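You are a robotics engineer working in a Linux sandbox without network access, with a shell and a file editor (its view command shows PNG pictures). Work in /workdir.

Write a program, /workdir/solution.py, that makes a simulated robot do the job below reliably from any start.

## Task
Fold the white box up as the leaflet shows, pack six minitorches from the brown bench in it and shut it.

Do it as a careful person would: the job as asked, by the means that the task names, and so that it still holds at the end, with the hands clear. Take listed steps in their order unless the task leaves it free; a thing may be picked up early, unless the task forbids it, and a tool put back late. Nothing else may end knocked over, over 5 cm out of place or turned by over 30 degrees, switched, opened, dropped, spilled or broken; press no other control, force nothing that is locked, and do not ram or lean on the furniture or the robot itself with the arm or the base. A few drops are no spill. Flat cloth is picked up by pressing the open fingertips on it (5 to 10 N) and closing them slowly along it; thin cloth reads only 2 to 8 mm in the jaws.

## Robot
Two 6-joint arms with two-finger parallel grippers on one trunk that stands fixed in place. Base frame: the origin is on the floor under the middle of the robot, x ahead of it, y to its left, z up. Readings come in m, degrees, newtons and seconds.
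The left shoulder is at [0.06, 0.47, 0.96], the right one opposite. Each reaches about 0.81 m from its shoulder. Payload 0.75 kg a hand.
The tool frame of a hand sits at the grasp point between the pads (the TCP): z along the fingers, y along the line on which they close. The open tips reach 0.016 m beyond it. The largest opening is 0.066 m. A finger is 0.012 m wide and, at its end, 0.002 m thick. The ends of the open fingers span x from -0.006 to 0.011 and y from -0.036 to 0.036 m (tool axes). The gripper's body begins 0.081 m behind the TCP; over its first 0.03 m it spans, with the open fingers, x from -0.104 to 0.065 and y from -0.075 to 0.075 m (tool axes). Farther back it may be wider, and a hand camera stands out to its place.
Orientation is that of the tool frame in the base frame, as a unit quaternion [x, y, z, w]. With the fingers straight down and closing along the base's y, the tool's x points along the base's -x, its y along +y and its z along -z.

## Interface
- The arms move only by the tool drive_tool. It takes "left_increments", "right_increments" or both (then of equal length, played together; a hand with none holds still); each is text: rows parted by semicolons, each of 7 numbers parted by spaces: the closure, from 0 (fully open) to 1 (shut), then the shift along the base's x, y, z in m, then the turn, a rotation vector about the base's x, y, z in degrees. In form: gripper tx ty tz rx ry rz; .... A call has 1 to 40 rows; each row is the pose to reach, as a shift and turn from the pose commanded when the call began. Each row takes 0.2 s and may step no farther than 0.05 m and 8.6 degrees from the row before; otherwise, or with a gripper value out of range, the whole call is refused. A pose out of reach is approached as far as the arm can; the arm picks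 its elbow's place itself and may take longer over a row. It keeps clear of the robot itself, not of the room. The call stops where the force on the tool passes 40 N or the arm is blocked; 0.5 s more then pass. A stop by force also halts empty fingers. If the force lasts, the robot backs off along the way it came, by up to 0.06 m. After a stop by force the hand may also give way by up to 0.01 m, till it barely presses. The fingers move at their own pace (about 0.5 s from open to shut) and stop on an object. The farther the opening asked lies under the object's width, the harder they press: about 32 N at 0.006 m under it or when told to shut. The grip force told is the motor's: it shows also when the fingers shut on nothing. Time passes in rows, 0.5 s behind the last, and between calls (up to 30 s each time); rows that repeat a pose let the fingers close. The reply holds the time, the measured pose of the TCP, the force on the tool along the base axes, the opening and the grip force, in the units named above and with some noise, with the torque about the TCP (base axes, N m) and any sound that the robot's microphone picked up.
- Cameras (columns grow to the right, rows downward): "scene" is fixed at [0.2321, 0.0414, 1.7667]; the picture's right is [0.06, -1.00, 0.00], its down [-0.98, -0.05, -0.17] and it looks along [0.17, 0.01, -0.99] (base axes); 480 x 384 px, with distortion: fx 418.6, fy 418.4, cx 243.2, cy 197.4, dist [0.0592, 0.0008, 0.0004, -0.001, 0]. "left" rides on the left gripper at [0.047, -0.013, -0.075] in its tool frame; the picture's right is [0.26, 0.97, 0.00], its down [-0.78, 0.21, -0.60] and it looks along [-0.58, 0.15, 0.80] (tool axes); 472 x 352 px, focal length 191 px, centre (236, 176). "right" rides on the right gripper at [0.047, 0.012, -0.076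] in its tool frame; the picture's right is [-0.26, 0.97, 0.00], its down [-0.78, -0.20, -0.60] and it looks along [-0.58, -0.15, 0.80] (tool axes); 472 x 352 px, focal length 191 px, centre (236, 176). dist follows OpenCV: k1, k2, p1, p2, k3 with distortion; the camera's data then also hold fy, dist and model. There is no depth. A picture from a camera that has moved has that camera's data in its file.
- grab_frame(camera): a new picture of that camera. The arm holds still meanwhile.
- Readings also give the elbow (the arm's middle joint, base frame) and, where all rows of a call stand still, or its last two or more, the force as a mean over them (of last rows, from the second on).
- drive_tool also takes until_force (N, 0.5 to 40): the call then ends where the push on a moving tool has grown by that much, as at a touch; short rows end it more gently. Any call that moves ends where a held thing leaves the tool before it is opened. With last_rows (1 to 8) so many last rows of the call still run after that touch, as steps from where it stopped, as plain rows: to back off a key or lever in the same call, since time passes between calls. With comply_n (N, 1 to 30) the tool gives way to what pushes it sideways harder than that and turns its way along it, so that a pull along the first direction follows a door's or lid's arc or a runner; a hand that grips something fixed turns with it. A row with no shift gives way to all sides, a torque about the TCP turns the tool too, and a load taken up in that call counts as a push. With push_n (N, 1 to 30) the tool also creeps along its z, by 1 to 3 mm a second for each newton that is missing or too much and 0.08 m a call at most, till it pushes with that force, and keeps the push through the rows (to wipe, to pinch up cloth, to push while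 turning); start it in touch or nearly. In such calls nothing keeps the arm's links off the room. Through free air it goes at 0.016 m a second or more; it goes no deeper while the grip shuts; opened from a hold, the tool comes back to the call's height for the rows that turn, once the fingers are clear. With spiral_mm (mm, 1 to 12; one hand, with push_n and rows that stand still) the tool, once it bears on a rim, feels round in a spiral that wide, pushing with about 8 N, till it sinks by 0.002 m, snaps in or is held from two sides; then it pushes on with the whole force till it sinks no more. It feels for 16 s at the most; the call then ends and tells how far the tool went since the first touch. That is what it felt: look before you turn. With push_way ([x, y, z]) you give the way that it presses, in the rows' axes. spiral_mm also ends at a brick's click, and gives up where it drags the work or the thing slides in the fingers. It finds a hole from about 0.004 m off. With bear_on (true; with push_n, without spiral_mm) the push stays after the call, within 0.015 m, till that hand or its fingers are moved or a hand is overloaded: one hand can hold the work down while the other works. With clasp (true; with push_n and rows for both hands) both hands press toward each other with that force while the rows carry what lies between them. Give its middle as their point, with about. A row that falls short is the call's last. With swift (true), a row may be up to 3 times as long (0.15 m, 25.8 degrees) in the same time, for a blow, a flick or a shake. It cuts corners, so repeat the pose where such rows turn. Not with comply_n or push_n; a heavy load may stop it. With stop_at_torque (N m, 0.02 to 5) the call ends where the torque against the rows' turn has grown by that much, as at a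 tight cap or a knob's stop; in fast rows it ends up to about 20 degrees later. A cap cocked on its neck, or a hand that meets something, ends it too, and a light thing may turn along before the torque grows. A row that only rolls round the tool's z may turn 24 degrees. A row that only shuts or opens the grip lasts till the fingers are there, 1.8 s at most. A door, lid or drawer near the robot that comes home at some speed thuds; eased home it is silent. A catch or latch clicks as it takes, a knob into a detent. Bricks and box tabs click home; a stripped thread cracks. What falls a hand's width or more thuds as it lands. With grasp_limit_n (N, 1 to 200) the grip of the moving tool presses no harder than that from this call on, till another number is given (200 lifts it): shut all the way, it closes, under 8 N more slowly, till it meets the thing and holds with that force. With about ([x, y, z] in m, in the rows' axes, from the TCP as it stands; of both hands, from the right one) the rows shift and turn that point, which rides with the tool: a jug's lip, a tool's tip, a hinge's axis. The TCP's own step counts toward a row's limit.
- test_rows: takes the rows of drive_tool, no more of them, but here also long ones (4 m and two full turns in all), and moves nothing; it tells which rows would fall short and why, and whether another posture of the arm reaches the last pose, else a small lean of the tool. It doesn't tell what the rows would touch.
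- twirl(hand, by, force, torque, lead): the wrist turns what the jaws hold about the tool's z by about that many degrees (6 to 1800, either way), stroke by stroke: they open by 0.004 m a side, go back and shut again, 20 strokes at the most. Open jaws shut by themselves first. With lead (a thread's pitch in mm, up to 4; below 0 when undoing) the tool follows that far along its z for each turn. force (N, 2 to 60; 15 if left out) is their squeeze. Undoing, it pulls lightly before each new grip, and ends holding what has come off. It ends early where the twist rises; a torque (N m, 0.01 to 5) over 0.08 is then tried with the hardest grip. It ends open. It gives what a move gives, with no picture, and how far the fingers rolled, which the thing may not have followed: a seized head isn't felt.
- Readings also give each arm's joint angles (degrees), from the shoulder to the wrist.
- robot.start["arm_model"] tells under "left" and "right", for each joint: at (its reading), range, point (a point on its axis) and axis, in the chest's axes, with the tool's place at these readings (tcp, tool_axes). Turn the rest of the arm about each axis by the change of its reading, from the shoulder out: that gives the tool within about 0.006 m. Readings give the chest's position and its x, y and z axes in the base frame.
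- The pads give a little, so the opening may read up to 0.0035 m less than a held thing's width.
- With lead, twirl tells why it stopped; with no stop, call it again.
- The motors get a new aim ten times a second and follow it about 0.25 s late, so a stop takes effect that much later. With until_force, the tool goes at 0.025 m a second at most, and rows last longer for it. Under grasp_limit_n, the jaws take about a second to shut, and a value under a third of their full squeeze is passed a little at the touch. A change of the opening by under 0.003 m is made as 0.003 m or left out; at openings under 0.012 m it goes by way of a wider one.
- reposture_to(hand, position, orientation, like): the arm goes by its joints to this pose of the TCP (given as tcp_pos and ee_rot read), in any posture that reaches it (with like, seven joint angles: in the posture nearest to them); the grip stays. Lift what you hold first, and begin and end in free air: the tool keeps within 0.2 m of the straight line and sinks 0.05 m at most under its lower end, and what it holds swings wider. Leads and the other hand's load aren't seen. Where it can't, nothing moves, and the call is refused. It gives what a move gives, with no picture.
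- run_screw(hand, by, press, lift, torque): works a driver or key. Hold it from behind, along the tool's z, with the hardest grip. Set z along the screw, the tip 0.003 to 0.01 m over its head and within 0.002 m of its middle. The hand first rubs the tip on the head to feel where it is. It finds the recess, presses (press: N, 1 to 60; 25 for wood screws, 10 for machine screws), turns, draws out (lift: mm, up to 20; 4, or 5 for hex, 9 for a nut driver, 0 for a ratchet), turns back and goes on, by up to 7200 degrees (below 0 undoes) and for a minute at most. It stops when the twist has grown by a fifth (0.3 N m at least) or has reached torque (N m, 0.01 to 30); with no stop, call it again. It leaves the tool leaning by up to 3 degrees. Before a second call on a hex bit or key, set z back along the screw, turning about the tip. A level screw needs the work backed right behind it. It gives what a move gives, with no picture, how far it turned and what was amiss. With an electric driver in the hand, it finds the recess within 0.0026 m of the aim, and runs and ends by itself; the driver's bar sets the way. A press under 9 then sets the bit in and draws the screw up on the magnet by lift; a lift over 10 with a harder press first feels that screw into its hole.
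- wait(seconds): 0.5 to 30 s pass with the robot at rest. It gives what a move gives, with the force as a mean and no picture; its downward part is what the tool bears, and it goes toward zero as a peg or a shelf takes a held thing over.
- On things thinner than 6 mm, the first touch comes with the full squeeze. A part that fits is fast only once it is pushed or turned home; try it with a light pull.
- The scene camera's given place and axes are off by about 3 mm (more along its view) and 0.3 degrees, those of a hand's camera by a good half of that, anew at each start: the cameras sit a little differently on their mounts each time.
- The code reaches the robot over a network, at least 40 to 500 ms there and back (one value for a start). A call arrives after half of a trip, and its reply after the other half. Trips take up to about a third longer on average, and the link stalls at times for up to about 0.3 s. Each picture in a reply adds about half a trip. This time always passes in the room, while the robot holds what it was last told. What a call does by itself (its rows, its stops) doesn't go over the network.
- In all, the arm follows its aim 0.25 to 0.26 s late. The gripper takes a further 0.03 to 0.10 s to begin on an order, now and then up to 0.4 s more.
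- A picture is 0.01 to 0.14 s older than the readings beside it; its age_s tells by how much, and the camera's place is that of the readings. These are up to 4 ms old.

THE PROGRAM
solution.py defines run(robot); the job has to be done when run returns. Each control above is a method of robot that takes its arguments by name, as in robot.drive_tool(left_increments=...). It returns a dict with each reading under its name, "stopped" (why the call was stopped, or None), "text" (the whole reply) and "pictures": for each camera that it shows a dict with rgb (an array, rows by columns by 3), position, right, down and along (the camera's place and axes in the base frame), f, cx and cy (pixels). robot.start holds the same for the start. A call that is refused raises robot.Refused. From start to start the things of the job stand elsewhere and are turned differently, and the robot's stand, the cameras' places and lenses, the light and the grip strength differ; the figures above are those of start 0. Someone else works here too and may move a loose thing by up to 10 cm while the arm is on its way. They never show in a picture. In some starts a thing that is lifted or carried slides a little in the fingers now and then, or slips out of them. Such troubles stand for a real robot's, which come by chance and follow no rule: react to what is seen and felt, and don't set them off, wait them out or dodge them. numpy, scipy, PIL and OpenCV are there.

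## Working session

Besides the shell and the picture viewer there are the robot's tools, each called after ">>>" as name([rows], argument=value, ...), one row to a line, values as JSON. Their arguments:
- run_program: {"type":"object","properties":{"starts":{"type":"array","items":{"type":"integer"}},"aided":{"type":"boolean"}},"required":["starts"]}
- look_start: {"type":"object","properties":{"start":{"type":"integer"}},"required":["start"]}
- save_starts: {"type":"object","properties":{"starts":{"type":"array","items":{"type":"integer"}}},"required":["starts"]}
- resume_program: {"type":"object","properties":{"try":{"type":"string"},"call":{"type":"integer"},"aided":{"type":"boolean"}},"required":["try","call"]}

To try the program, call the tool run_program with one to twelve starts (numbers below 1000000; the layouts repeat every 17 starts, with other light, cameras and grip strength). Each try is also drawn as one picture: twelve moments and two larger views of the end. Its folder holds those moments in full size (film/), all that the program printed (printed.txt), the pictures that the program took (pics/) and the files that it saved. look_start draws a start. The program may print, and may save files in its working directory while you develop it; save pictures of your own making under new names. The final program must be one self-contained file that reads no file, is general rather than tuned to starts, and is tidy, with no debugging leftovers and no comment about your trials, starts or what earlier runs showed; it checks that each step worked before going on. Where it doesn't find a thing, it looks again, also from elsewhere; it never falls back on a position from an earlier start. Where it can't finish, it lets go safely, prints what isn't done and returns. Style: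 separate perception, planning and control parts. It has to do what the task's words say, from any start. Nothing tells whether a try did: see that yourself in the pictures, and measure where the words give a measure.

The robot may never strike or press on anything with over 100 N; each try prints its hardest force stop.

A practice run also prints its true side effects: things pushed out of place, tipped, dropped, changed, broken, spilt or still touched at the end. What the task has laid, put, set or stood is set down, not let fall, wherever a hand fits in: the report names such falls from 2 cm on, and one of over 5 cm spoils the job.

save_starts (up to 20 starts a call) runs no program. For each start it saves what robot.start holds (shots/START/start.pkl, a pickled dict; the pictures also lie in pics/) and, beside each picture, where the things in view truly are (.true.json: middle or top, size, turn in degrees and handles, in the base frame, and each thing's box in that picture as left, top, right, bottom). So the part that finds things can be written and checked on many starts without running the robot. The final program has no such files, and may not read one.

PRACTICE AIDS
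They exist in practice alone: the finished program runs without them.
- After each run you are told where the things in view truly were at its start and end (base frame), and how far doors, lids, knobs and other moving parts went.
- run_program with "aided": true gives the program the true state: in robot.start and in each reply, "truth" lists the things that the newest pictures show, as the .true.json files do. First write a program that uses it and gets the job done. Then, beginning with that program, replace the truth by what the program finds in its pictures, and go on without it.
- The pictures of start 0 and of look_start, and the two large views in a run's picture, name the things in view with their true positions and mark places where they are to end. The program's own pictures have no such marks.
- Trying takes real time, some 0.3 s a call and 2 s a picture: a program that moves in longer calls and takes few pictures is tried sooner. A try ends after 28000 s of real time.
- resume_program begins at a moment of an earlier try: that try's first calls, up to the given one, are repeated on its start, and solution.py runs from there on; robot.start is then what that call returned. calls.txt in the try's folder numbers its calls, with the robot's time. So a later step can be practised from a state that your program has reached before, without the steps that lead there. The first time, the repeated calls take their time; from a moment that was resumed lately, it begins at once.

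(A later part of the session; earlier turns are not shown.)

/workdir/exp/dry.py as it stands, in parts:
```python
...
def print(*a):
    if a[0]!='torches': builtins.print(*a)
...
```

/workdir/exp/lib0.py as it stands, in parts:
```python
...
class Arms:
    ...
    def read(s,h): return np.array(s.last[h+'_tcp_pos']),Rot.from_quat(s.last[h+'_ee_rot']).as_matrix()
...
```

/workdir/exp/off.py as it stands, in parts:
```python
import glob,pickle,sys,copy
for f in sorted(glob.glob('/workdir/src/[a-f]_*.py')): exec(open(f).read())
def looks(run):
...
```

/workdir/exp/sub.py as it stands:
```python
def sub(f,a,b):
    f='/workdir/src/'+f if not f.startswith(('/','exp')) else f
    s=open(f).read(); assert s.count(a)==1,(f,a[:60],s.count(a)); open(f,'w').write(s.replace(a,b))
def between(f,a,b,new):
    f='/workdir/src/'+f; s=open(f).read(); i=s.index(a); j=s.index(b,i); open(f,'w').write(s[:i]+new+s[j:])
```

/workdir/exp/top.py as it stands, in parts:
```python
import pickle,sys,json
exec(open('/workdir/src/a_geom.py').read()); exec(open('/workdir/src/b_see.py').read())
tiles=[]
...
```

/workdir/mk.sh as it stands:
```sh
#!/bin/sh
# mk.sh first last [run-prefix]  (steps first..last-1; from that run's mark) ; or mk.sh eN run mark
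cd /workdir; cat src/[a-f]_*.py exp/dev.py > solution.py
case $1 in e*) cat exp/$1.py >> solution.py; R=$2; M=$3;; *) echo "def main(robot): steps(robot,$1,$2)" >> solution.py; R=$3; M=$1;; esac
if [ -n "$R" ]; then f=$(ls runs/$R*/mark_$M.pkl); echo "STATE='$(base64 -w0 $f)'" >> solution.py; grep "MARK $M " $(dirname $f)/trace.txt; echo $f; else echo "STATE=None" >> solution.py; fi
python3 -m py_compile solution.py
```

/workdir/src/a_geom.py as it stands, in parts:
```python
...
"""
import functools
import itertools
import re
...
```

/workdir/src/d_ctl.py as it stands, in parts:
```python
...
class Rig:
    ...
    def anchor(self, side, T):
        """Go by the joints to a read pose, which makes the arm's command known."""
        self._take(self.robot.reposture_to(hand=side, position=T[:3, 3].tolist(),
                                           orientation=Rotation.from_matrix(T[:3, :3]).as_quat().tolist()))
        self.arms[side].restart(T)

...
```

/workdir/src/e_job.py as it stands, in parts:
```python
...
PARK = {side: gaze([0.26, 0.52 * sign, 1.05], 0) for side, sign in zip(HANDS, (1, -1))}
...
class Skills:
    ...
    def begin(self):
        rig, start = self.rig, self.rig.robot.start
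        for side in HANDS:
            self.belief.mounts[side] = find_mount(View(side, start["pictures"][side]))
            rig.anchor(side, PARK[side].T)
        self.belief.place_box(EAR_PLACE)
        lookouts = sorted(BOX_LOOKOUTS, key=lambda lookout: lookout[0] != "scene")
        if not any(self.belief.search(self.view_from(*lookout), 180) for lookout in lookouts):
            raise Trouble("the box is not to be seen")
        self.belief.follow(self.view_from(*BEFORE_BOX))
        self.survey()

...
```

```bash
cd /workdir && cat > /tmp/ed.py <<'EOF'
exec(open('/workdir/exp/sub.py').read())
sub('a_geom.py','''import functools
''','''import contextlib
import functools
''')
sub('e_job.py','''            rig.anchor(side, PARK[side].T)
''','''            with contextlib.suppress(rig.robot.Refused):
                rig.anchor(side, PARK[side].T)
''')
EOF
python3 /tmp/ed.py
cat > exp/wrap.py <<'EOF'
# wraps lines over 120 columns inside brackets; the syntax tree must stay the same
import ast,io,tokenize,glob,re
W=120
def breaks(src):
    """per line: list of (col, depth, indent, kind)"""
    out={}; stack=[]; toks=list(tokenize.generate_tokens(io.StringIO(src).readline))
    for p,t in zip(toks,toks[1:]):
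        if p.type==tokenize.OP and p.string in '([{': stack.append(p.end[1] if t.type!=tokenize.NL else None)
        if p.type==tokenize.OP and p.string in ')]}': stack.pop()
        if stack and stack[-1] is not None and t.start[0]==p.end[0] and t.type not in (tokenize.NL,tokenize.NEWLINE,tokenize.COMMENT):
            if t.string in('for','if','and','or') : out.setdefault(t.start[0],[]).append((t.start[1],len(stack),stack[-1],0))
            elif p.string==',' and t.string not in ')]}' and not infor(toks,p): out.setdefault(t.start[0],[]).append((t.start[1],len(stack),stack[-1],1))
    return out
def infor(toks,p):
    k=toks.index(p)
    for t in toks[k::-1]:
        if t.string in('for','lambda'): return True
        if t.string in('in',':') or t.string in '([{' or t.type==tokenize.NEWLINE: return False
for f in sorted(glob.glob('/workdir/src/[a-f]_*.py')):
    src=open(f).read(); tree=ast.dump(ast.parse(src)); skip=set()
    while True:
        L=src.split('\n'); n=next((i for i,l in enumerate(L) if len(l)>W and not l.endswith('#dev') and l not in skip),None)
        if n is None: break
        c=[b for b in breaks(src).get(n+1,[]) if b[0]<=W+1 and b[0]-b[2]>12 and b[2]<75]
        fit=[b for b in c if b[2]+len(L[n])-b[0]<=W] or c
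        # a break must not sit inside a bracket that goes on over the next lines at another indent
        if not fit: skip.add(L[n]); print(f[-10:],n+1,L[n]); continue
        col,_,ind,_=min(fit,key=lambda b:(b[1],b[3],-b[0] if b[3] else b[0]))
        L[n:n+1]=[L[n][:col].rstrip(),' '*ind+L[n][col:]]; src='\n'.join(L)
    assert ast.dump(ast.parse(src))==tree
    open(f,'w').write(src)
EOF
cp -r src /tmp/src_pre; python3 exp/wrap.py; diff -r /tmp/src_pre src | grep '^>' | cut -c3- | head -190
```

```text
/a_geom.py 205     """How far joint angles are from their limits, the stretched arm and the straight wrist (radians); below zero if too near."""
c/b_see.py 133     Gives their panels' indices, their places on the flat blank, their pixels, the outward normals there, and by how many
c/b_see.py 154         inside = ((eye + rays * np.nan_to_num(far, posinf=0)[:, None] - placed[index, :3, 3]) * placed[index, :3, 2]).sum(1)
c/b_see.py 177     floor = (outer[..., 2] / (outer[..., 1] + 1) > 1.09 * inner[..., 2] / (inner[..., 1] + 1)) & (outer[..., 1] < 0.8 * inner[..., 1])
c/b_see.py 182     """The points of the box's outline that are found within so many pixels, as by box_outline but with the pixels found.
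c/b_see.py 278             dark = np.uint8((hull > 0) & (rgb[..., 1] < 0.45 * np.median(rgb[green, 1])) & (rgb[..., 2] > 0.85 * rgb[..., 0]))
c/b_see.py 377         """Take some creases to stand near one of these sets of angles, most likely the first, till a picture tells which."""
c/b_see.py 435         """Learn from the box's outline in a picture; gives False, and learns nothing, where it does not fit the belief."""
/c_plan.py 182     """Raises the front wall from below its free edge and rolls the inner wall over, with the leading finger of a hand."""
/c_plan.py 193         """The upright hand tilts along the wall for reach, the leaning one the other way so that the wrist stays bent."""
/c_plan.py 324     """The best way for a hand to lay a torch on one of the targets: (hold, lean at the start, target, lean there), or None."""
c/d_ctl.py 174         """Run rows for one hand or for both; a call that ends as a held thing leaves is taken up again, unless unbroken."""
c/e_job.py 73         """Make sure with a hand's camera of where the box is; from a view that has failed before, the last survey counts."""
c/e_job.py 195         """Pinch a wall's edge and lean with it; gives False, with the pinch kept, where the edge slides up by itself."""
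c/e_job.py 328         """The left hand takes the far wall of the box at a place; gives that grip, and how the right hand is to work."""
c/e_job.py 338         """Tip the box to get a finger under the inner wall, take it along to where that is rolled, and crease the front wall."""
c/e_job.py 384         """A bobbing finger lets the ears spring home under the ridge; a rocking pinch eases the tabs across the floor."""
c/e_job.py 492         An option is (the box's turn, the hand's tilt, its flip); grip(box, angles, tilt, flip) gives the station that holds.
c/e_job.py 669         """Take a torch to a place in the box or, if no one hand reaches both, to the bench's middle; gives False if there is no way."""
c/e_job.py 718         """While the right hand keeps the box in place, the left brings the lid half down and stays behind the back wall."""
TORCH = Solid(np.array([(sx * x, sy * y, z)
                        for x, y, z in ((37, 11, 3), (33, 15, 3), (37, 11, 16), (33, 15, 16), (33, 11, 0), (33, 11, 19))
            cv2.fillConvexPoly(shape, cv2.convexHull(np.int32(16 * ((spots - near) / cell + half))[:, ::-1].copy()), 1,
                               shift=4)
            hull = cv2.fillConvexPoly(np.zeros(green.shape, np.uint8),
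                                      cv2.convexHull(np.int32(np.argwhere(green)[:, ::-1])), 1)
            panels = [p for p in map(spots_of, parts(cv2.morphologyEx(dark, cv2.MORPH_OPEN, np.ones((3, 3)))))
                      if area(p) > 250]
        return [body for side in HANDS
                for body in arm_bodies(self.chains[side], q[side], self.tool(side, q[side]), gaps[side])]
        screens = [(solid, frame) for solid, frame in self.screens(view.q, view.gaps)
                   if solid.distance(carry(inverse(frame), eye)) > 0.01]
    worths = [worth(belief, side, stations_of(option), points(option) if callable(points) else points) - cost(option)
              for option in options]
            least = min(room(belief.tool(side, a + (b - a) * share))
                        for a, b in zip(path, path[1:]) for share in np.arange(1, 12) / 12)
        return station(box @ self.local, (-inset - 2, 0, TOP + height), R,
                       (low_corner(R), -self.flip * (span / 2 + 2.2), 16),
                       (2.4, self.flip * (2.2 + 0.42 * reach), 16 - reach), 0, box[:3, :3] @ [0, 0.8, 0.6] * force,
                       **how)
        R, push = self.axes(lean), box[:3, :3] @ [0, sin(front + curl) * (curl < 120),
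                                                  cos(min(front + curl, 230))] * force
                       (low_corner(R), self.flip * (gap / 2 + np.interp(curl, [70, 110], [2.2, 0.2])), 16), gap, push,
                       8, **how)
        return station(box, (self.across, back, height), R, (low_corner(R), -self.flip * gap / 2, 16), gap,
                       DOWN * force, 8, **how)
    return station(box, outside({"back": back, "lid": lid}, "flap", along) + UP * height, R, (2.4, -flip * gap / 2, 16),
                   gap, **how)
    drawn = {name: np.interp(angles["flap"], [70, 130], [angles[name], end])
             for name, end in (("back", 35), ("lid", 0))}
    return station(box, (0, -78.5, 51 + lift), hand_axes(90, 38, 0, flip), (2.4, flip * gap / 2, 16 - reach), gap,
                   **how)
    return station(box, outside({"back": back, "lid": lid}, "lid", 134.7 + along, height), R, (2.4, -flip * 1.2, 16), 0,
                   **how)
    return station(box, (0, 87.85 + slack, height), hand_axes(90, -lean, 0, flip), (2.4, flip * gap / 2, 16), gap,
                   **how)
            room = min(solid.distance(carry(inverse(frame), points)).min()
                       for solid, frame in hand_bodies(grip.T, gap * MM)[:2])
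                if room_along(belief.chains[side],
                              [Station(blend(start, end, share)) for share in np.linspace(0, 1, 7)]) > 0.03:
                    found.append((value + takes[hold][0] - angle_between(start, end) / 200,
                                  (hold, takes[hold][1], target, lean)))
                    {side: arm.q for side, arm in self.arms.items()},
                    {side: arm.gap for side, arm in self.arms.items()})
        pace = max(max(np.linalg.norm(B[:3, 3] - A[:3, 3]) / 0.036, angle_between(A, B) / 6.8)
                   for A, B in zip(path, path[1:]))
                rows.append((q, gap + (last.gap - gap) * left, station.push + (last.push - station.push) * left,
                             station.point))
        counts = np.max([list(map(self._rows_needed, [self._present(side), *way], way)) for side, way in ways.items()],
                        0)
BOX_LOOKOUTS = [("left", gaze([0.29, 0.2, 1.03], 0)), ("scene", None), ("left", gaze([0.38, 0.33, 1.12], -90, 6)),
                BEFORE_BOX]
TORCH_LOOKOUTS = [("scene", None), ("right", gaze([0.4, -0.25, 1.09], 90, 6)),
                  ("right", gaze([0.32, -0.13, 1.1], 0, 6)),
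                                   lambda option: [wall_grip(box, *option) for box in (self.box(), goal)],
                                   self.obstacles("left"),
            return [shifted(grip(box), out + 70 * UP, gap), shifted(grip(box), out), grip(box, gap=14),
                    grip(box, gap=0, dwell=3)]
        levers = [Lever(*option)
                  for option in itertools.product(names, (-30, 0, 30, 55), (0, -12, 12, -24, 24), (1, -1))]
            rig.go("left", lever.at_edge(self.box(), rest, 5, 0, 3, step=3),
                   lever.at_edge(self.box(), rest, -3.5, 0, 3, step=3))
        rig.go("left", lever.at(box, lean, span + 5 * (not flat), 20, step=3),
               lever.at(box, lean, span - 2, 20, gap=span - 11, dwell=3),
        way = [lever.at(box, degrees, gap - 0.3 * k, press, inset=lever.INSET - (span - 2 - gap).clip(0, 5),
                        gap=max(span - 14.3 - 3.3 * k, 5))
        self.rig.go("left", lever.at(box, 0, 3, 0, 0.5, 1.5, gap=0), lever.at(box, 0, 12, 0, 3, 2),
                    lever.at(box, 0, 34, 0, 6, 2),
                        lever.at(goal, 0, 3, 0, 3, 1.5, gap=0, step=15),
                        lever.at(goal, 0, 3, 0, 0.5, 1.5, gap=0, dwell=1))
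                for height, gap, press, step in ((100, 66, 0, 30), (25, 0, 0, 15), (10, 0, 0, 8), (0, 0, 0, 5),
                                                 (0, 0, 12, 5))]
        return ([shifted(at(now), 12 * out + 70 * UP, 56), shifted(at(now), 12 * out), at(now, gap=14),
                 at(now, gap=0, dwell=3)],
                [*[at(degrees) for degrees in range(most - 20, rest + 10, -20)], at(rest + 4),
                 shifted(at(rest + 2), 2 * out, 26),
        R = choose(belief, "right",
                   [hand_axes(0, *option) for option in itertools.product((-12, 0, 12), (28, 35), (1, -1))],
                            np.vstack([walls, body_points(hand_bodies(grip(ROLL_PLACE).T, 0))]),
                            lambda roller: abs(roller.tilt) / 60)
        rig.go("right", roller.under(start, 0, 0, 22, (0, 0, -5), step=8),
               roller.under(start, 7, 6, 22, force=1, step=8))
        rig.go("right", *[roller.over(goal, *at) for at in roller.SWEEP[:3]],
               roller.over(goal, *roller.SWEEP[2], dwell=8))
        rig.go("right", roller.over(goal, *roller.SWEEP[0]), roller.under(goal, 28, 10),
               roller.under(goal, 28, 10, shift=(0, -40, 25)))
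            rig.go("right", *[roller.over(box, 91, curl, 12, 50, force, dwell=1)
                              for curl, force in ((100, 4), (85, 2)) * 8])
        rig.go("right", *[roller.fork(box, 6, gap, -88.5, 3, dwell=1) for gap in (32, 22, 14)],
               roller.pinch(box, 6, 3, dwell=3),
            return [station(box, (0, -81, height), hand_axes(0, *option), gap=0, push=DOWN * press, step=step,
                            dwell=dwell)
                    for height, press, step, dwell in ((80, 0, SWING, 0), (62, 0, 8, 0), (53, 22, 4, 10), (53, 0, 4, 0),
                                                       (80, 0, 30, 0))]
        stations = way(choose(self.belief, "right", list(itertools.product((8, 16, 24, 32), (0,), (1, -1))), way,
                              self.obstacles("right"),
                    *[at(back) for back in (12, 25, 40, 55, 70, 85)], at(91, 10), at(91, 18, dwell=12), at(85, 10),
                    at(70, 8), at(52, 8)]
        stations = way(choose(self.belief, "left", list(itertools.product((0, -12, 12), (1, -1))), way,
                              self.obstacles("left"),
            return [drawn_back(at(now), 55, 60), drawn_back(at(now), 20), at(now, step=15), at(now, gap=14),
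                    at(now, gap=0, dwell=3),
        option = choose(belief, "left", options, way, lambda option: rim_points(unfold(rest, place(option)), ("flap",)),
                        cost)
        self.bend("flap", flap_grip, list(itertools.product((0,), (0, 10, 20), (1, -1))), lambda option: option[1] / 40,
                  125)
        near = [(not whole, k, T)
                for k, (T, whole) in enumerate(self.torches_in(rig.picture(side))) if is_near(T, torch, 0.025, 20)]
        rig.go(side, torch_grip(torch, *hold, lean, step=10), torch_grip(torch, *hold, lean, gap=0, dwell=1),
               grasp_limit_n=200)
            rig.go(side, torch_grip(torch, *hold, lean, height, step=15),
                   torch_grip(target, *hold, last_lean, height, step=25), unbroken=True)
        return [T for T in torches
                if (carry(T, TORCH.corners)[:, :2] * [-1, 1] > [-0.5, ROLL_PLACE[1, 3] - 0.126]).all(1).any()]
        relays = (T for T in spots
                  if not is_near(T, torch, 0.02, 20) and plan_transfer(self.belief, "left", T, [place], points))
            askew = [T for T in packed
                     if not any(is_near(T, self.box() @ spot, 0.011, 14) for spot in self.laid) and relays < TORCHES]
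                free = free or sorted(places, key=lambda place: -min(np.linalg.norm((T - place)[:2, 3])
                                                                     for T in packed if T is not torch))
    AJAR = [{"back": 50, "lid": 45}, {"back": 52, "lid": 58}, {"back": 45, "lid": 25}, {"back": 31, "lid": 2},
            {"back": 86, "lid": 82}]
                       *[on_lid(box, flip, *at, step=12)
                         for at in ((68, 11, 120), (88, 15, 110), (90, 30, 80), (90, 45, 54))],
            return [shifted(way[0], [0, 15, 40], 0), *way,
                    behind_lid(box, flip, 4, 40, 40, 64, step=4, push=2 * DOWN, dwell=2)]
        rig.go("right", horn(box, right, 8, 0, 30), horn(box, right, -45, 5, 30, step=12),
               horn(box, right, -70, 50, 64))
        rig.go("right", round_edge(box, flip, 73, 69, 22, step=5),
               round_edge(box, flip, 74, 90, 22, step=4, push=1.5 * along))
        rig.go("right", near_edge(box, flip, 80, 20, 28, step=4, push=DOWN),
               near_edge(box, flip, 81, 12, 52, step=4, push=DOWN, dwell=1))
            flip = max((1, -1), key=lambda flip: room_along(self.belief.chains["right"],
                                                            [near_edge(self.box(), flip, 90, 12, 52)]))
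        rig.go("right", near_edge(box, flip, 90, 12, 52, 14, step=3),
               near_edge(box, flip, 90, 12, 52, 14, push=5 * DOWN, dwell=4))
            rig.go("left", shifted(Station(rig.aimed("left")), [0, 26, 30]),
                   shifted(Station(rig.aimed("left")), [0, 106, 90]))
            *[("fold in the " + name, functools.partial(folding.fold_wing, name), folded(name, 78))
              for name in ("far wing", "near wing")],
```

```bash
cd /workdir && ./mk.sh 0 99 && python3 exp/dry.py 2>&1 | tail -5; ./mk.sh 0 99
```

```text
   laid right [294.  82.] ((-15, 1), 0)
      far 443 time 985
STEP 14 shut the box 0s
      far 411 time 1055
The end
```

>>> run_program(starts=[100,101,102,103,104,105,106,107,108,109,110,111], aided=true)

```text
start 100: the program ran to its end; ended at 1201 s after 422 calls; force stops 0; side effects: none; picture: runs/070_start100/film.png
truly, at the start (base frame, m): white box middle [0.456, 0.08, 0.741], turned 13.0 degrees; minitorch middle [0.449, -0.163, 0.749], turned 0.0 degrees; white box inside top [0.456, 0.082, 0.743], turned 13.0 degrees; minitorch middle [0.599, -0.152, 0.749], turned 18.0 degrees; minitorch middle [0.454, -0.239, 0.749], turned 19.0 degrees; minitorch middle [0.318, -0.129, 0.749], turned -11.0 degrees; minitorch middle [0.348, -0.237, 0.749], turned 20.0 degrees; minitorch middle [0.593, -0.246, 0.749], turned -14.0 degrees; white box left side middle [0.333, 0.053, 0.741], turned to 0.0 degrees (shut 90.0, open 0.0); white box left back ear middle [0.309, 0.16, 0.741], turned to 0.0 degrees (shut 90.0, open 0.0); white box left front ear middle [0.358, -0.057, 0.741], turned to -0.0 degrees (shut 90.0, open 0.0); white box back wall middle [0.432, 0.188, 0.741], turned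 to -0.0 degrees (shut 90.0, open 0.0); white box left lid wing middle [0.295, 0.269, 0.741], turned to 0.0 degrees (shut 90.0, open 0.0); white box front wall middle [0.48, -0.028, 0.741], turned to -0.0 degrees (shut 90.0, open 0.0); white box wall top middle [0.486, -0.055, 0.741], turned to -0.0 degrees (shut 90.0, open 0.0); white box lid middle [0.409, 0.291, 0.741], turned to 0.0 degrees (shut 90.0, open 0.0)
truly, at the end (base frame, m): white box middle [0.335, 0.117, 0.741], turned 0.0 degrees; white box inside top [0.335, 0.119, 0.743], turned 0.0 degrees; white box back wall middle [0.335, 0.205, 0.766], turned to 87.4 degrees (shut 90.0, open 0.0)
truly, parts that move: white box left side turns from 90 (shut) to 0 (open) degrees: 0 at the start, 0 to 117 on the way, 89.5 at the end; white box left back ear turns from 90 (shut) to 0 (open) degrees: 0 at the start, 0 to 159.8 on the way, 89.5 at the end; white box left front ear turns from 90 (shut) to 0 (open) degrees: -0 at the start, -0.4 to 139.4 on the way, 89.6 at the end; white box back wall turns from 90 (shut) to 0 (open) degrees: -0 at the start, -0.3 to 90.6 on the way, 87.4 at the end; white box left lid wing turns from 90 (shut) to 0 (open) degrees: 0 at the start, 0 to 154.5 on the way, 88.7 at the end; white box front wall turns from 90 (shut) to 0 (open) degrees: -0 at the start, -0.9 to 91.5 on the way, 89.4 at the end; white box wall top turns from 90 (shut) to 0 (open) degrees: -0 at the start, -0.2 to 96.7 on the way, 87.6 at the end; white box lid turns from 90 (shut) to 0 (open) degrees: 0 at the start, -4.7 to 93.1 on the way, 93.1 at the end
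The end

start 101: the program ran to its end; ended at 1172 s after 461 calls; force stops 0; side effects: none; picture: runs/070_start101/film.png
truly, at the start (base frame, m): white box middle [0.416, 0.111, 0.741], turned 17.0 degrees; minitorch middle [0.628, -0.207, 0.749], turned 0.0 degrees; white box inside top [0.415, 0.112, 0.743], turned 17.0 degrees; minitorch middle [0.319, -0.118, 0.749], turned 9.0 degrees; minitorch middle [0.555, -0.135, 0.749], turned 0.0 degrees; minitorch middle [0.324, -0.195, 0.749], turned 7.0 degrees; minitorch middle [0.45, -0.134, 0.749], turned -11.0 degrees; minitorch middle [0.469, -0.214, 0.749], turned -2.0 degrees; white box left side middle [0.296, 0.074, 0.741], turned to 0.0 degrees (shut 90.0, open 0.0); white box left front ear middle [0.329, -0.033, 0.741], turned to -0.0 degrees (shut 90.0, open 0.0); white box left back ear middle [0.263, 0.179, 0.741], turned to 0.0 degrees (shut 90.0, open 0.0); white box front wall middle [0.448, 0.005, 0.741], turned to -0.0 degrees (shut 90.0, open 0.0); white box wall top middle [0.456, -0.021, 0.741], turned to -0.0 degrees (shut 90.0, open 0.0); white box inner wall middle [0.464, -0.047, 0.741], turned to -0.0 degrees (shut 90.0, open 0.0); white box back wall middle [0.383, 0.217, 0.741], turned to -0.0 degrees (shut 90.0, open 0.0); white box left lid wing middle [0.241, 0.287, 0.741], turned to 0.0 degrees (shut 90.0, open 0.0)
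truly, at the end (base frame, m): white box middle [0.333, 0.122, 0.741], turned 0.0 degrees; white box inside top [0.333, 0.124, 0.743], turned 0.0 degrees; black plug middle [0.492, 0.68, 0.746], turned -90.0 degrees; white box back wall middle [0.333, 0.21, 0.766], turned to 87.6 degrees (shut 90.0, open 0.0)
truly, parts that move: white box left side turns from 90 (shut) to 0 (open) degrees: 0 at the start, 0 to 123.1 on the way, 89.5 at the end; white box left front ear turns from 90 (shut) to 0 (open) degrees: -0 at the start, -0.1 to 139.9 on the way, 89.6 at the end; white box left back ear turns from 90 (shut) to 0 (open) degrees: 0 at the start, 0 to 159.6 on the way, 91.3 at the end; white box front wall turns from 90 (shut) to 0 (open) degrees: -0 at the start, -0.6 to 91.5 on the way, 89.4 at the end; white box wall top turns from 90 (shut) to 0 (open) degrees: -0 at the start, -0.2 to 97.6 on the way, 86.7 at the end; white box inner wall turns from 90 (shut) to 0 (open) degrees: -0 at the start, -0 to 108.4 on the way, 92.4 at the end; white box back wall turns from 90 (shut) to 0 (open) degrees: -0 at the start, -0.3 to 90.6 on the way, 87.6 at the end; white box left lid wing turns from 90 (shut) to 0 (open) degrees: 0 at the start, -0.7 to 157.9 on the way, 88.8 at the end
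! not seen
The end

start 102: the program ran to its end; ended at 1196 s after 426 calls; force stops 0; side effects: none; picture: runs/070_start102/film.png
truly, at the start (base frame, m): white box middle [0.453, 0.084, 0.741], turned 4.0 degrees; minitorch middle [0.413, -0.22, 0.749], turned 10.0 degrees; white box inside top [0.453, 0.086, 0.743], turned 4.0 degrees; minitorch middle [0.619, -0.194, 0.749], turned 16.0 degrees; minitorch middle [0.356, -0.164, 0.749], turned -7.0 degrees; minitorch middle [0.314, -0.24, 0.749], turned 4.0 degrees; minitorch middle [0.605, -0.136, 0.749], turned -3.0 degrees; minitorch middle [0.457, -0.165, 0.749], turned -4.0 degrees; white box inner wall middle [0.466, -0.081, 0.741], turned to -0.0 degrees (shut 90.0, open 0.0); white box left side middle [0.328, 0.075, 0.741], turned to 0.0 degrees (shut 90.0, open 0.0); white box wall top middle [0.464, -0.054, 0.741], turned to -0.0 degrees (shut 90.0, open 0.0); white box left back ear middle [0.32, 0.184, 0.741], turned to 0.0 degrees (shut 90.0, open 0.0); white box left front ear middle [0.336, -0.038, 0.741], turned to -0.0 degrees (shut 90.0, open 0.0); white box front wall middle [0.462, -0.026, 0.741], turned to -0.0 degrees (shut 90.0, open 0.0); white box back wall middle [0.445, 0.194, 0.741], turned to -0.0 degrees (shut 90.0, open 0.0); white box right front ear middle [0.587, -0.019, 0.741], turned to -0.0 degrees (shut 90.0, open 0.0)
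truly, at the end (base frame, m): white box middle [0.334, 0.124, 0.741], turned 0.0 degrees; white box inside top [0.334, 0.126, 0.743], turned 0.0 degrees; black plug middle [0.492, 0.68, 0.746], turned -90.0 degrees; white box back wall middle [0.334, 0.212, 0.766], turned to 87.7 degrees (shut 90.0, open 0.0)
truly, parts that move: white box inner wall turns from 90 (shut) to 0 (open) degrees: -0 at the start, -0 to 108.7 on the way, 92.2 at the end; white box left side turns from 90 (shut) to 0 (open) degrees: 0 at the start, 0 to 117.2 on the way, 89.5 at the end; white box wall top turns from 90 (shut) to 0 (open) degrees: -0 at the start, -0.2 to 96.7 on the way, 86.9 at the end; white box left back ear turns from 90 (shut) to 0 (open) degrees: 0 at the start, 0 to 159.8 on the way, 91.4 at the end; white box left front ear turns from 90 (shut) to 0 (open) degrees: -0 at the start, -0.1 to 139.6 on the way, 89.6 at the end; white box front wall turns from 90 (shut) to 0 (open) degrees: -0 at the start, -0.8 to 91.7 on the way, 89.4 at the end; white box back wall turns from 90 (shut) to 0 (open) degrees: -0 at the start, -0.2 to 90.6 on the way, 87.7 at the end; white box right front ear turns from 90 (shut) to 0 (open) degrees: -0 at the start, -0.5 to 140.3 on the way, 89.6 at the end
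The end

start 103: the program ran to its end; ended at 1170 s after 435 calls; force stops 0; side effects: none; picture: runs/070_start103/film.png
truly, at the start (base frame, m): white box middle [0.425, 0.078, 0.741], turned -12.0 degrees; minitorch middle [0.328, -0.228, 0.749], turned 5.0 degrees; white box inside top [0.426, 0.08, 0.743], turned -12.0 degrees; minitorch middle [0.326, -0.166, 0.749], turned 0.0 degrees; minitorch middle [0.461, -0.165, 0.749], turned -4.0 degrees; minitorch middle [0.57, -0.227, 0.749], turned 2.0 degrees; minitorch middle [0.554, -0.138, 0.749], turned 1.0 degrees; minitorch middle [0.464, -0.225, 0.749], turned 1.0 degrees; white box left side middle [0.303, 0.105, 0.741], turned to 0.0 degrees (shut 90.0, open 0.0); white box left front ear middle [0.279, -0.005, 0.741], turned to -0.0 degrees (shut 90.0, open 0.0); white box left back ear middle [0.326, 0.213, 0.741], turned to 0.0 degrees (shut 90.0, open 0.0); white box front wall middle [0.402, -0.03, 0.741], turned to -0.0 degrees (shut 90.0, open 0.0); white box back wall middle [0.449, 0.186, 0.741], turned to -0.0 degrees (shut 90.0, open 0.0); white box wall top middle [0.396, -0.057, 0.741], turned to -0.0 degrees (shut 90.0, open 0.0); white box inner wall middle [0.39, -0.083, 0.741], turned to -0.0 degrees (shut 90.0, open 0.0); white box right side middle [0.548, 0.051, 0.741], turned to 0.0 degrees (shut 90.0, open 0.0)
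truly, at the end (base frame, m): white box middle [0.34, 0.119, 0.741], turned 0.0 degrees; white box inside top [0.34, 0.121, 0.743], turned 0.0 degrees; black plug middle [0.492, 0.68, 0.746], turned -90.0 degrees; white box back wall middle [0.34, 0.207, 0.766], turned to 87.4 degrees (shut 90.0, open 0.0)
truly, parts that move: white box left side turns from 90 (shut) to 0 (open) degrees: 0 at the start, 0 to 122 on the way, 89.5 at the end; white box left front ear turns from 90 (shut) to 0 (open) degrees: -0 at the start, -0.4 to 140 on the way, 89.6 at the end; white box left back ear turns from 90 (shut) to 0 (open) degrees: 0 at the start, 0 to 159.8 on the way, 90 at the end; white box front wall turns from 90 (shut) to 0 (open) degrees: -0 at the start, -0.6 to 91.5 on the way, 89.4 at the end; white box back wall turns from 90 (shut) to 0 (open) degrees: -0 at the start, -0.5 to 90.6 on the way, 87.4 at the end; white box wall top turns from 90 (shut) to 0 (open) degrees: -0 at the start, -0.2 to 95.6 on the way, 85.8 at the end; white box inner wall turns from 90 (shut) to 0 (open) degrees: -0 at the start, -0 to 109.5 on the way, 93.4 at the end; white box right side turns from 90 (shut) to 0 (open) degrees: 0 at the start, 0 to 116.7 on the way, 89.5 at the end
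The end

start 104: the program ran to its end; ended at 1071 s after 418 calls; force stops 0; side effects: none; picture: runs/070_start104/film.png
truly, at the start (base frame, m): white box middle [0.447, 0.198, 0.741], turned -2.0 degrees; minitorch middle [0.416, -0.129, 0.749], turned -12.0 degrees; white box inside top [0.447, 0.2, 0.743], turned -2.0 degrees; minitorch middle [0.45, -0.045, 0.749], turned -4.0 degrees; minitorch middle [0.311, -0.116, 0.749], turned -16.0 degrees; minitorch middle [0.36, -0.059, 0.749], turned -1.0 degrees; minitorch middle [0.548, -0.069, 0.749], turned 5.0 degrees; minitorch middle [0.606, -0.141, 0.749], turned -22.0 degrees; white box left side middle [0.322, 0.203, 0.741], turned to 0.0 degrees (shut 90.0, open 0.0); white box left back ear middle [0.326, 0.313, 0.741], turned to 0.0 degrees (shut 90.0, open 0.0); white box left front ear middle [0.317, 0.091, 0.741], turned to -0.0 degrees (shut 90.0, open 0.0); white box back wall middle [0.452, 0.309, 0.741], turned to -0.0 degrees (shut 90.0, open 0.0); white box front wall middle [0.443, 0.087, 0.741], turned to -0.0 degrees (shut 90.0, open 0.0); white box inner wall middle [0.441, 0.033, 0.741], turned to -0.0 degrees (shut 90.0, open 0.0); white box wall top middle [0.442, 0.06, 0.741], turned to -0.0 degrees (shut 90.0, open 0.0); white box right side middle [0.573, 0.193, 0.741], turned to 0.0 degrees (shut 90.0, open 0.0)
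truly, at the end (base frame, m): white box middle [0.341, 0.118, 0.741], turned 0.0 degrees; white box inside top [0.341, 0.12, 0.743], turned 0.0 degrees; white box back wall middle [0.341, 0.206, 0.766], turned to 87.4 degrees (shut 90.0, open 0.0)
truly, parts that move: white box left side turns from 90 (shut) to 0 (open) degrees: 0 at the start, 0 to 117.2 on the way, 89.5 at the end; white box left back ear turns from 90 (shut) to 0 (open) degrees: 0 at the start, 0 to 159.7 on the way, 89.4 at the end; white box left front ear turns from 90 (shut) to 0 (open) degrees: -0 at the start, -0.3 to 139.4 on the way, 89.6 at the end; white box back wall turns from 90 (shut) to 0 (open) degrees: -0 at the start, -0.4 to 90.6 on the way, 87.4 at the end; white box front wall turns from 90 (shut) to 0 (open) degrees: -0 at the start, -1.6 to 91.4 on the way, 89.4 at the end; white box inner wall turns from 90 (shut) to 0 (open) degrees: -0 at the start, -0 to 109.2 on the way, 92.3 at the end; white box wall top turns from 90 (shut) to 0 (open) degrees: -0 at the start, -0.2 to 95.7 on the way, 86.9 at the end; white box right side turns from 90 (shut) to 0 (open) degrees: 0 at the start, 0 to 130.9 on the way, 89.9 at the end
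A mishap (shut the box): the box is not where it was.
The end

start 105: the program ran to its end; ended at 1039 s after 399 calls; force stops 0; side effects: none; picture: runs/070_start105/film.png
truly, at the start (base frame, m): white box middle [0.459, 0.229, 0.741], turned 20.0 degrees; minitorch middle [0.586, 0.016, 0.749], turned 21.0 degrees; white box inside top [0.458, 0.231, 0.743], turned 20.0 degrees; minitorch middle [0.451, -0.039, 0.749], turned -2.0 degrees; minitorch middle [0.349, -0.066, 0.749], turned -33.0 degrees; minitorch middle [0.308, 0.018, 0.749], turned 11.0 degrees; minitorch middle [0.435, -0.143, 0.749], turned 19.0 degrees; minitorch middle [0.593, -0.092, 0.749], turned 11.0 degrees; white box left side middle [0.341, 0.186, 0.741], turned to 0.0 degrees (shut 90.0, open 0.0); white box left back ear middle [0.303, 0.289, 0.741], turned to 0.0 degrees (shut 90.0, open 0.0); white box left front ear middle [0.38, 0.08, 0.741], turned to -0.0 degrees (shut 90.0, open 0.0); white box back wall middle [0.421, 0.333, 0.741], turned to -0.0 degrees (shut 90.0, open 0.0); white box front wall middle [0.498, 0.126, 0.741], turned to -0.0 degrees (shut 90.0, open 0.0); white box wall top middle [0.507, 0.1, 0.741], turned to -0.0 degrees (shut 90.0, open 0.0); white box left lid wing middle [0.274, 0.395, 0.741], turned to 0.0 degrees (shut 90.0, open 0.0); white box inner wall middle [0.516, 0.075, 0.741], turned to -0.0 degrees (shut 90.0, open 0.0)
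truly, at the end (base frame, m): white box middle [0.331, 0.121, 0.741], turned 0.0 degrees; white box inside top [0.331, 0.123, 0.743], turned 0.0 degrees; white box back wall middle [0.332, 0.209, 0.766], turned to 87.6 degrees (shut 90.0, open 0.0)
truly, parts that move: white box left side turns from 90 (shut) to 0 (open) degrees: 0 at the start, 0 to 117.7 on the way, 89.5 at the end; white box left back ear turns from 90 (shut) to 0 (open) degrees: 0 at the start, 0 to 160.6 on the way, 91 at the end; white box left front ear turns from 90 (shut) to 0 (open) degrees: -0 at the start, -0.3 to 139.6 on the way, 89.6 at the end; white box back wall turns from 90 (shut) to 0 (open) degrees: -0 at the start, -0.2 to 90.6 on the way, 87.6 at the end; white box front wall turns from 90 (shut) to 0 (open) degrees: -0 at the start, -1.6 to 91.7 on the way, 89.4 at the end; white box wall top turns from 90 (shut) to 0 (open) degrees: -0 at the start, -0.2 to 97 on the way, 86.6 at the end; white box left lid wing turns from 90 (shut) to 0 (open) degrees: 0 at the start, -0.4 to 157.2 on the way, 89 at the end; white box inner wall turns from 90 (shut) to 0 (open) degrees: -0 at the start, -0 to 108.8 on the way, 92.5 at the end
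The end

start 106: the program ran to its end; ended at 1052 s after 401 calls; force stops 1, the hardest at 40 N; side effects: none; picture: runs/070_start106/film.png
truly, at the start (base frame, m): white box middle [0.458, 0.152, 0.741], turned 6.0 degrees; minitorch middle [0.648, -0.13, 0.749], turned 22.0 degrees; white box inside top [0.458, 0.154, 0.743], turned 6.0 degrees; minitorch middle [0.314, -0.108, 0.749], turned 1.0 degrees; minitorch middle [0.398, -0.164, 0.749], turned -12.0 degrees; minitorch middle [0.405, -0.231, 0.749], turned -4.0 degrees; minitorch middle [0.409, -0.098, 0.749], turned -7.0 degrees; minitorch middle [0.497, -0.166, 0.749], turned -7.0 degrees; white box left side middle [0.333, 0.139, 0.741], turned to 0.0 degrees (shut 90.0, open 0.0); white box front wall middle [0.469, 0.042, 0.741], turned to -0.0 degrees (shut 90.0, open 0.0); white box left front ear middle [0.344, 0.028, 0.741], turned to -0.0 degrees (shut 90.0, open 0.0); white box left back ear middle [0.322, 0.249, 0.741], turned to 0.0 degrees (shut 90.0, open 0.0); white box back wall middle [0.447, 0.262, 0.741], turned to -0.0 degrees (shut 90.0, open 0.0); white box wall top middle [0.472, 0.015, 0.741], turned to -0.0 degrees (shut 90.0, open 0.0); white box inner wall middle [0.475, -0.012, 0.741], turned to -0.0 degrees (shut 90.0, open 0.0); white box right side middle [0.583, 0.165, 0.741], turned to 0.0 degrees (shut 90.0, open 0.0)
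truly, at the end (base frame, m): white box middle [0.332, 0.124, 0.741], turned 0.0 degrees; white box inside top [0.332, 0.125, 0.743], turned 0.0 degrees; black plug middle [0.492, 0.68, 0.746], turned -90.0 degrees; white box back wall middle [0.331, 0.211, 0.766], turned to 87.6 degrees (shut 90.0, open 0.0)
truly, parts that move: white box left side turns from 90 (shut) to 0 (open) degrees: 0 at the start, 0 to 116.6 on the way, 89.6 at the end; white box front wall turns from 90 (shut) to 0 (open) degrees: -0 at the start, -0.3 to 91.6 on the way, 89.4 at the end; white box left front ear turns from 90 (shut) to 0 (open) degrees: -0 at the start, -0.3 to 140.2 on the way, 89.6 at the end; white box left back ear turns from 90 (shut) to 0 (open) degrees: 0 at the start, -0.1 to 160.6 on the way, 90.8 at the end; white box back wall turns from 90 (shut) to 0 (open) degrees: -0 at the start, -0.9 to 90.6 on the way, 87.6 at the end; white box wall top turns from 90 (shut) to 0 (open) degrees: -0 at the start, -0.2 to 96.4 on the way, 85.8 at the end; white box inner wall turns from 90 (shut) to 0 (open) degrees: -0 at the start, -0 to 109.1 on the way, 93.3 at the end; white box right side turns from 90 (shut) to 0 (open) degrees: 0 at the start, 0 to 117.1 on the way, 89.6 at the end
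A mishap (fold up the side walls): a move was cut short (stopped in row 6 (left hand): the force on the tool passed its limit at 40 N (the readings are from after the stop); the commanded pose is now the measured one).
The end

start 107: the program ran to its end; ended at 1250 s after 433 calls; force stops 0; side effects: none; picture: runs/070_start107/film.png
truly, at the start (base frame, m): white box middle [0.492, 0.245, 0.741], turned -20.0 degrees; minitorch middle [0.541, 0.004, 0.749], turned 2.0 degrees; white box inside top [0.493, 0.247, 0.743], turned -20.0 degrees; minitorch middle [0.641, -0.084, 0.749], turned 27.0 degrees; minitorch middle [0.382, -0.16, 0.749], turned 14.0 degrees; minitorch middle [0.535, -0.083, 0.749], turned 31.0 degrees; minitorch middle [0.493, -0.17, 0.749], turned -1.0 degrees; minitorch middle [0.373, -0.078, 0.749], turned -11.0 degrees; white box left front ear middle [0.336, 0.182, 0.741], turned to -0.0 degrees (shut 90.0, open 0.0); white box front wall middle [0.454, 0.141, 0.741], turned to -0.0 degrees (shut 90.0, open 0.0); white box left side middle [0.374, 0.288, 0.741], turned to 0.0 degrees (shut 90.0, open 0.0); white box wall top middle [0.445, 0.115, 0.741], turned to -0.0 degrees (shut 90.0, open 0.0); white box inner wall middle [0.436, 0.09, 0.741], turned to -0.0 degrees (shut 90.0, open 0.0); white box left back ear middle [0.412, 0.391, 0.741], turned to 0.0 degrees (shut 90.0, open 0.0); white box right front ear middle [0.572, 0.097, 0.741], turned to -0.0 degrees (shut 90.0, open 0.0); white box back wall middle [0.53, 0.349, 0.741], turned to -0.0 degrees (shut 90.0, open 0.0)
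truly, at the end (base frame, m): white box middle [0.338, 0.119, 0.741], turned 0.0 degrees; white box inside top [0.338, 0.12, 0.743], turned 0.0 degrees; white box back wall middle [0.338, 0.206, 0.766], turned to 87.7 degrees (shut 90.0, open 0.0)
truly, parts that move: white box left front ear turns from 90 (shut) to 0 (open) degrees: -0 at the start, -0 to 139.7 on the way, 89.6 at the end; white box front wall turns from 90 (shut) to 0 (open) degrees: -0 at the start, -1.2 to 91.7 on the way, 89.4 at the end; white box left side turns from 90 (shut) to 0 (open) degrees: 0 at the start, 0 to 116.5 on the way, 89.5 at the end; white box wall top turns from 90 (shut) to 0 (open) degrees: -0 at the start, -0.2 to 97.7 on the way, 86.3 at the end; white box inner wall turns from 90 (shut) to 0 (open) degrees: -0 at the start, -0 to 109.4 on the way, 92.8 at the end; white box left back ear turns from 90 (shut) to 0 (open) degrees: 0 at the start, 0 to 160.2 on the way, 91.5 at the end; white box right front ear turns from 90 (shut) to 0 (open) degrees: -0 at the start, -0 to 140.5 on the way, 89.6 at the end; white box back wall turns from 90 (shut) to 0 (open) degrees: -0 at the start, -0.6 to 90.6 on the way, 87.7 at the end
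A mishap (fold in the near wing): the left hand does not hold the near wing.
A mishap (fold in the near wing): the box is not where it was.
The end

start 108: the program ran to its end; ended at 1081 s after 410 calls; force stops 0; side effects: none; picture: runs/070_start108/film.png
truly, at the start (base frame, m): white box middle [0.413, 0.16, 0.741], turned 14.0 degrees; minitorch middle [0.306, -0.113, 0.749], turned 7.0 degrees; white box inside top [0.413, 0.162, 0.743], turned 14.0 degrees; minitorch middle [0.457, -0.189, 0.749], turned -4.0 degrees; minitorch middle [0.467, -0.099, 0.749], turned -6.0 degrees; minitorch middle [0.567, -0.158, 0.749], turned 15.0 degrees; minitorch middle [0.607, -0.085, 0.749], turned 6.0 degrees; minitorch middle [0.346, -0.174, 0.749], turned 18.0 degrees; white box left front ear middle [0.318, 0.021, 0.741], turned to -0.0 degrees (shut 90.0, open 0.0); white box left side middle [0.291, 0.13, 0.741], turned to 0.0 degrees (shut 90.0, open 0.0); white box inner wall middle [0.453, 0.0, 0.741], turned to -0.0 degrees (shut 90.0, open 0.0); white box wall top middle [0.446, 0.026, 0.741], turned to -0.0 degrees (shut 90.0, open 0.0); white box front wall middle [0.44, 0.052, 0.741], turned to -0.0 degrees (shut 90.0, open 0.0); white box left back ear middle [0.265, 0.237, 0.741], turned to 0.0 degrees (shut 90.0, open 0.0); white box back wall middle [0.386, 0.268, 0.741], turned to -0.0 degrees (shut 90.0, open 0.0); white box right front ear middle [0.562, 0.081, 0.741], turned to -0.0 degrees (shut 90.0, open 0.0)
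truly, at the end (base frame, m): white box middle [0.332, 0.121, 0.741], turned 0.0 degrees; white box inside top [0.332, 0.123, 0.743], turned 0.0 degrees; white box back wall middle [0.333, 0.209, 0.766], turned to 87.7 degrees (shut 90.0, open 0.0); black plug middle [0.492, 0.73, 0.746], turned -90.0 degrees
truly, parts that move: white box left front ear turns from 90 (shut) to 0 (open) degrees: -0 at the start, -0 to 140.1 on the way, 89.6 at the end; white box left side turns from 90 (shut) to 0 (open) degrees: 0 at the start, 0 to 117.5 on the way, 89.6 at the end; white box inner wall turns from 90 (shut) to 0 (open) degrees: -0 at the start, -0 to 108 on the way, 92.7 at the end; white box wall top turns from 90 (shut) to 0 (open) degrees: -0 at the start, -0.2 to 97.6 on the way, 86.4 at the end; white box front wall turns from 90 (shut) to 0 (open) degrees: -0 at the start, -1 to 91.7 on the way, 89.4 at the end; white box left back ear turns from 90 (shut) to 0 (open) degrees: 0 at the start, 0 to 161.3 on the way, 91.4 at the end; white box back wall turns from 90 (shut) to 0 (open) degrees: -0 at the start, -0.6 to 90.6 on the way, 87.7 at the end; white box right front ear turns from 90 (shut) to 0 (open) degrees: -0 at the start, -0 to 140.1 on the way, 89.6 at the end
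! not seen
The end

start 109: the program ran to its end; ended at 1208 s after 418 calls; force stops 0; side effects: none; picture: runs/070_start109/film.png
truly, at the start (base frame, m): white box middle [0.4, 0.202, 0.741], turned -13.0 degrees; minitorch middle [0.35, -0.117, 0.749], turned 9.0 degrees; white box inside top [0.4, 0.203, 0.743], turned -13.0 degrees; minitorch middle [0.563, -0.014, 0.749], turned 2.0 degrees; minitorch middle [0.567, -0.07, 0.749], turned 5.0 degrees; minitorch middle [0.319, -0.021, 0.749], turned 3.0 degrees; minitorch middle [0.436, -0.062, 0.749], turned 3.0 degrees; minitorch middle [0.468, -0.15, 0.749], turned 1.0 degrees; white box front wall middle [0.375, 0.094, 0.741], turned to -0.0 degrees (shut 90.0, open 0.0); white box wall top middle [0.369, 0.067, 0.741], turned to -0.0 degrees (shut 90.0, open 0.0); white box inner wall middle [0.363, 0.041, 0.741], turned to -0.0 degrees (shut 90.0, open 0.0); white box right front ear middle [0.498, 0.064, 0.741], turned to -0.0 degrees (shut 90.0, open 0.0); white box right side middle [0.523, 0.174, 0.741], turned to 0.0 degrees (shut 90.0, open 0.0); white box left front ear middle [0.253, 0.12, 0.741], turned to -0.0 degrees (shut 90.0, open 0.0); white box left side middle [0.277, 0.23, 0.741], turned to 0.0 degrees (shut 90.0, open 0.0); white box back wall middle [0.425, 0.31, 0.741], turned to -0.0 degrees (shut 90.0, open 0.0)
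truly, at the end (base frame, m): white box inside top [0.336, 0.125, 0.743], turned 0.0 degrees; white box back wall middle [0.336, 0.21, 0.766], turned to 90.4 degrees (shut 90.0, open 0.0)
truly, parts that move: white box front wall turns from 90 (shut) to 0 (open) degrees: -0 at the start, -0.7 to 91.7 on the way, 89.4 at the end; white box wall top turns from 90 (shut) to 0 (open) degrees: -0 at the start, -0.2 to 96.6 on the way, 86.5 at the end; white box inner wall turns from 90 (shut) to 0 (open) degrees: -0 at the start, -0 to 107.6 on the way, 92.6 at the end; white box right front ear turns from 90 (shut) to 0 (open) degrees: -0 at the start, -0.7 to 140.2 on the way, 89.6 at the end; white box right side turns from 90 (shut) to 0 (open) degrees: 0 at the start, 0 to 127.5 on the way, 89.5 at the end; white box left front ear turns from 90 (shut) to 0 (open) degrees: -0 at the start, -0.5 to 140 on the way, 89.6 at the end; white box left side turns from 90 (shut) to 0 (open) degrees: 0 at the start, 0 to 117.2 on the way, 89.5 at the end; white box back wall turns from 90 (shut) to 0 (open) degrees: -0 at the start, -0.3 to 90.6 on the way, 90.4 at the end
The end

start 110: the program ran to its end; ended at 1359 s after 459 calls; force stops 0; side effects: none; picture: runs/070_start110/film.png
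truly, at the start (base frame, m): white box middle [0.447, 0.112, 0.741], turned 9.0 degrees; minitorch middle [0.315, -0.227, 0.749], turned -3.0 degrees; white box inside top [0.447, 0.113, 0.743], turned 9.0 degrees; minitorch middle [0.605, -0.206, 0.749], turned -24.0 degrees; minitorch middle [0.589, -0.129, 0.749], turned -2.0 degrees; minitorch middle [0.439, -0.246, 0.749], turned 16.0 degrees; minitorch middle [0.467, -0.144, 0.749], turned -22.0 degrees; minitorch middle [0.323, -0.162, 0.749], turned 8.0 degrees; white box left front ear middle [0.342, -0.02, 0.741], turned to -0.0 degrees (shut 90.0, open 0.0); white box left side middle [0.323, 0.091, 0.741], turned to 0.0 degrees (shut 90.0, open 0.0); white box left back ear middle [0.305, 0.2, 0.741], turned to 0.0 degrees (shut 90.0, open 0.0); white box front wall middle [0.465, 0.002, 0.741], turned to -0.0 degrees (shut 90.0, open 0.0); white box wall top middle [0.47, -0.025, 0.741], turned to -0.0 degrees (shut 90.0, open 0.0); white box inner wall middle [0.474, -0.051, 0.741], turned to -0.0 degrees (shut 90.0, open 0.0); white box back wall middle [0.429, 0.221, 0.741], turned to -0.0 degrees (shut 90.0, open 0.0); white box left lid wing middle [0.297, 0.31, 0.741], turned to 0.0 degrees (shut 90.0, open 0.0)
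truly, at the end (base frame, m): white box middle [0.336, 0.118, 0.741], turned 0.0 degrees; white box inside top [0.336, 0.12, 0.743], turned 0.0 degrees; white box back wall middle [0.336, 0.206, 0.766], turned to 87.6 degrees (shut 90.0, open 0.0)
truly, parts that move: white box left front ear turns from 90 (shut) to 0 (open) degrees: -0 at the start, -0.4 to 139.7 on the way, 89.6 at the end; white box left side turns from 90 (shut) to 0 (open) degrees: 0 at the start, 0 to 117.1 on the way, 89.5 at the end; white box left back ear turns from 90 (shut) to 0 (open) degrees: 0 at the start, 0 to 160.1 on the way, 91.4 at the end; white box front wall turns from 90 (shut) to 0 (open) degrees: -0 at the start, -0.9 to 91.6 on the way, 89.4 at the end; white box wall top turns from 90 (shut) to 0 (open) degrees: -0 at the start, -0.2 to 97.2 on the way, 85.9 at the end; white box inner wall turns from 90 (shut) to 0 (open) degrees: -0 at the start, -0.1 to 107.6 on the way, 93.3 at the end; white box back wall turns from 90 (shut) to 0 (open) degrees: -0 at the start, -1.4 to 90.6 on the way, 87.6 at the end; white box left lid wing turns from 90 (shut) to 0 (open) degrees: 0 at the start, -0.6 to 157.2 on the way, 89.2 at the end
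The end

start 111: the program ran to its end; ended at 1137 s after 437 calls; force stops 0; side effects: none; picture: runs/070_start111/film.png
truly, at the start (base frame, m): white box middle [0.363, 0.215, 0.741], turned 1.0 degrees; minitorch middle [0.407, -0.172, 0.749], turned 22.0 degrees; white box inside top [0.363, 0.217, 0.743], turned 1.0 degrees; minitorch middle [0.414, -0.083, 0.749], turned 14.0 degrees; minitorch middle [0.29, -0.018, 0.749], turned 13.0 degrees; minitorch middle [0.515, -0.169, 0.749], turned 2.0 degrees; minitorch middle [0.303, -0.121, 0.749], turned -11.0 degrees; minitorch middle [0.53, -0.027, 0.749], turned 30.0 degrees; white box front wall middle [0.365, 0.104, 0.741], turned to -0.0 degrees (shut 90.0, open 0.0); white box wall top middle [0.365, 0.077, 0.741], turned to -0.0 degrees (shut 90.0, open 0.0); white box right side middle [0.489, 0.217, 0.741], turned to 0.0 degrees (shut 90.0, open 0.0); white box inner wall middle [0.365, 0.05, 0.741], turned to -0.0 degrees (shut 90.0, open 0.0); white box right front ear middle [0.49, 0.104, 0.741], turned to -0.0 degrees (shut 90.0, open 0.0); white box left side middle [0.237, 0.213, 0.741], turned to 0.0 degrees (shut 90.0, open 0.0); white box back wall middle [0.361, 0.326, 0.741], turned to -0.0 degrees (shut 90.0, open 0.0); white box left front ear middle [0.239, 0.101, 0.741], turned to -0.0 degrees (shut 90.0, open 0.0)
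truly, at the end (base frame, m): white box middle [0.338, 0.117, 0.741], turned -1.0 degrees; white box inside top [0.338, 0.119, 0.743], turned -1.0 degrees; black plug middle [0.442, 0.73, 0.746], turned -90.0 degrees; white box back wall middle [0.339, 0.204, 0.766], turned to 87.5 degrees (shut 90.0, open 0.0)
truly, parts that move: white box front wall turns from 90 (shut) to 0 (open) degrees: -0 at the start, -0.9 to 91.6 on the way, 89.4 at the end; white box wall top turns from 90 (shut) to 0 (open) degrees: -0 at the start, -0.2 to 97 on the way, 86.7 at the end; white box right side turns from 90 (shut) to 0 (open) degrees: 0 at the start, 0 to 122.4 on the way, 89.5 at the end; white box inner wall turns from 90 (shut) to 0 (open) degrees: -0 at the start, -0 to 108.3 on the way, 92.5 at the end; white box right front ear turns from 90 (shut) to 0 (open) degrees: -0 at the start, -0 to 140.3 on the way, 89.6 at the end; white box left side turns from 90 (shut) to 0 (open) degrees: 0 at the start, 0 to 117 on the way, 89.5 at the end; white box back wall turns from 90 (shut) to 0 (open) degrees: -0 at the start, -0.3 to 90.6 on the way, 87.5 at the end; white box left front ear turns from 90 (shut) to 0 (open) degrees: -0 at the start, -0.1 to 139.5 on the way, 89.6 at the end
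! not seen
The end
```

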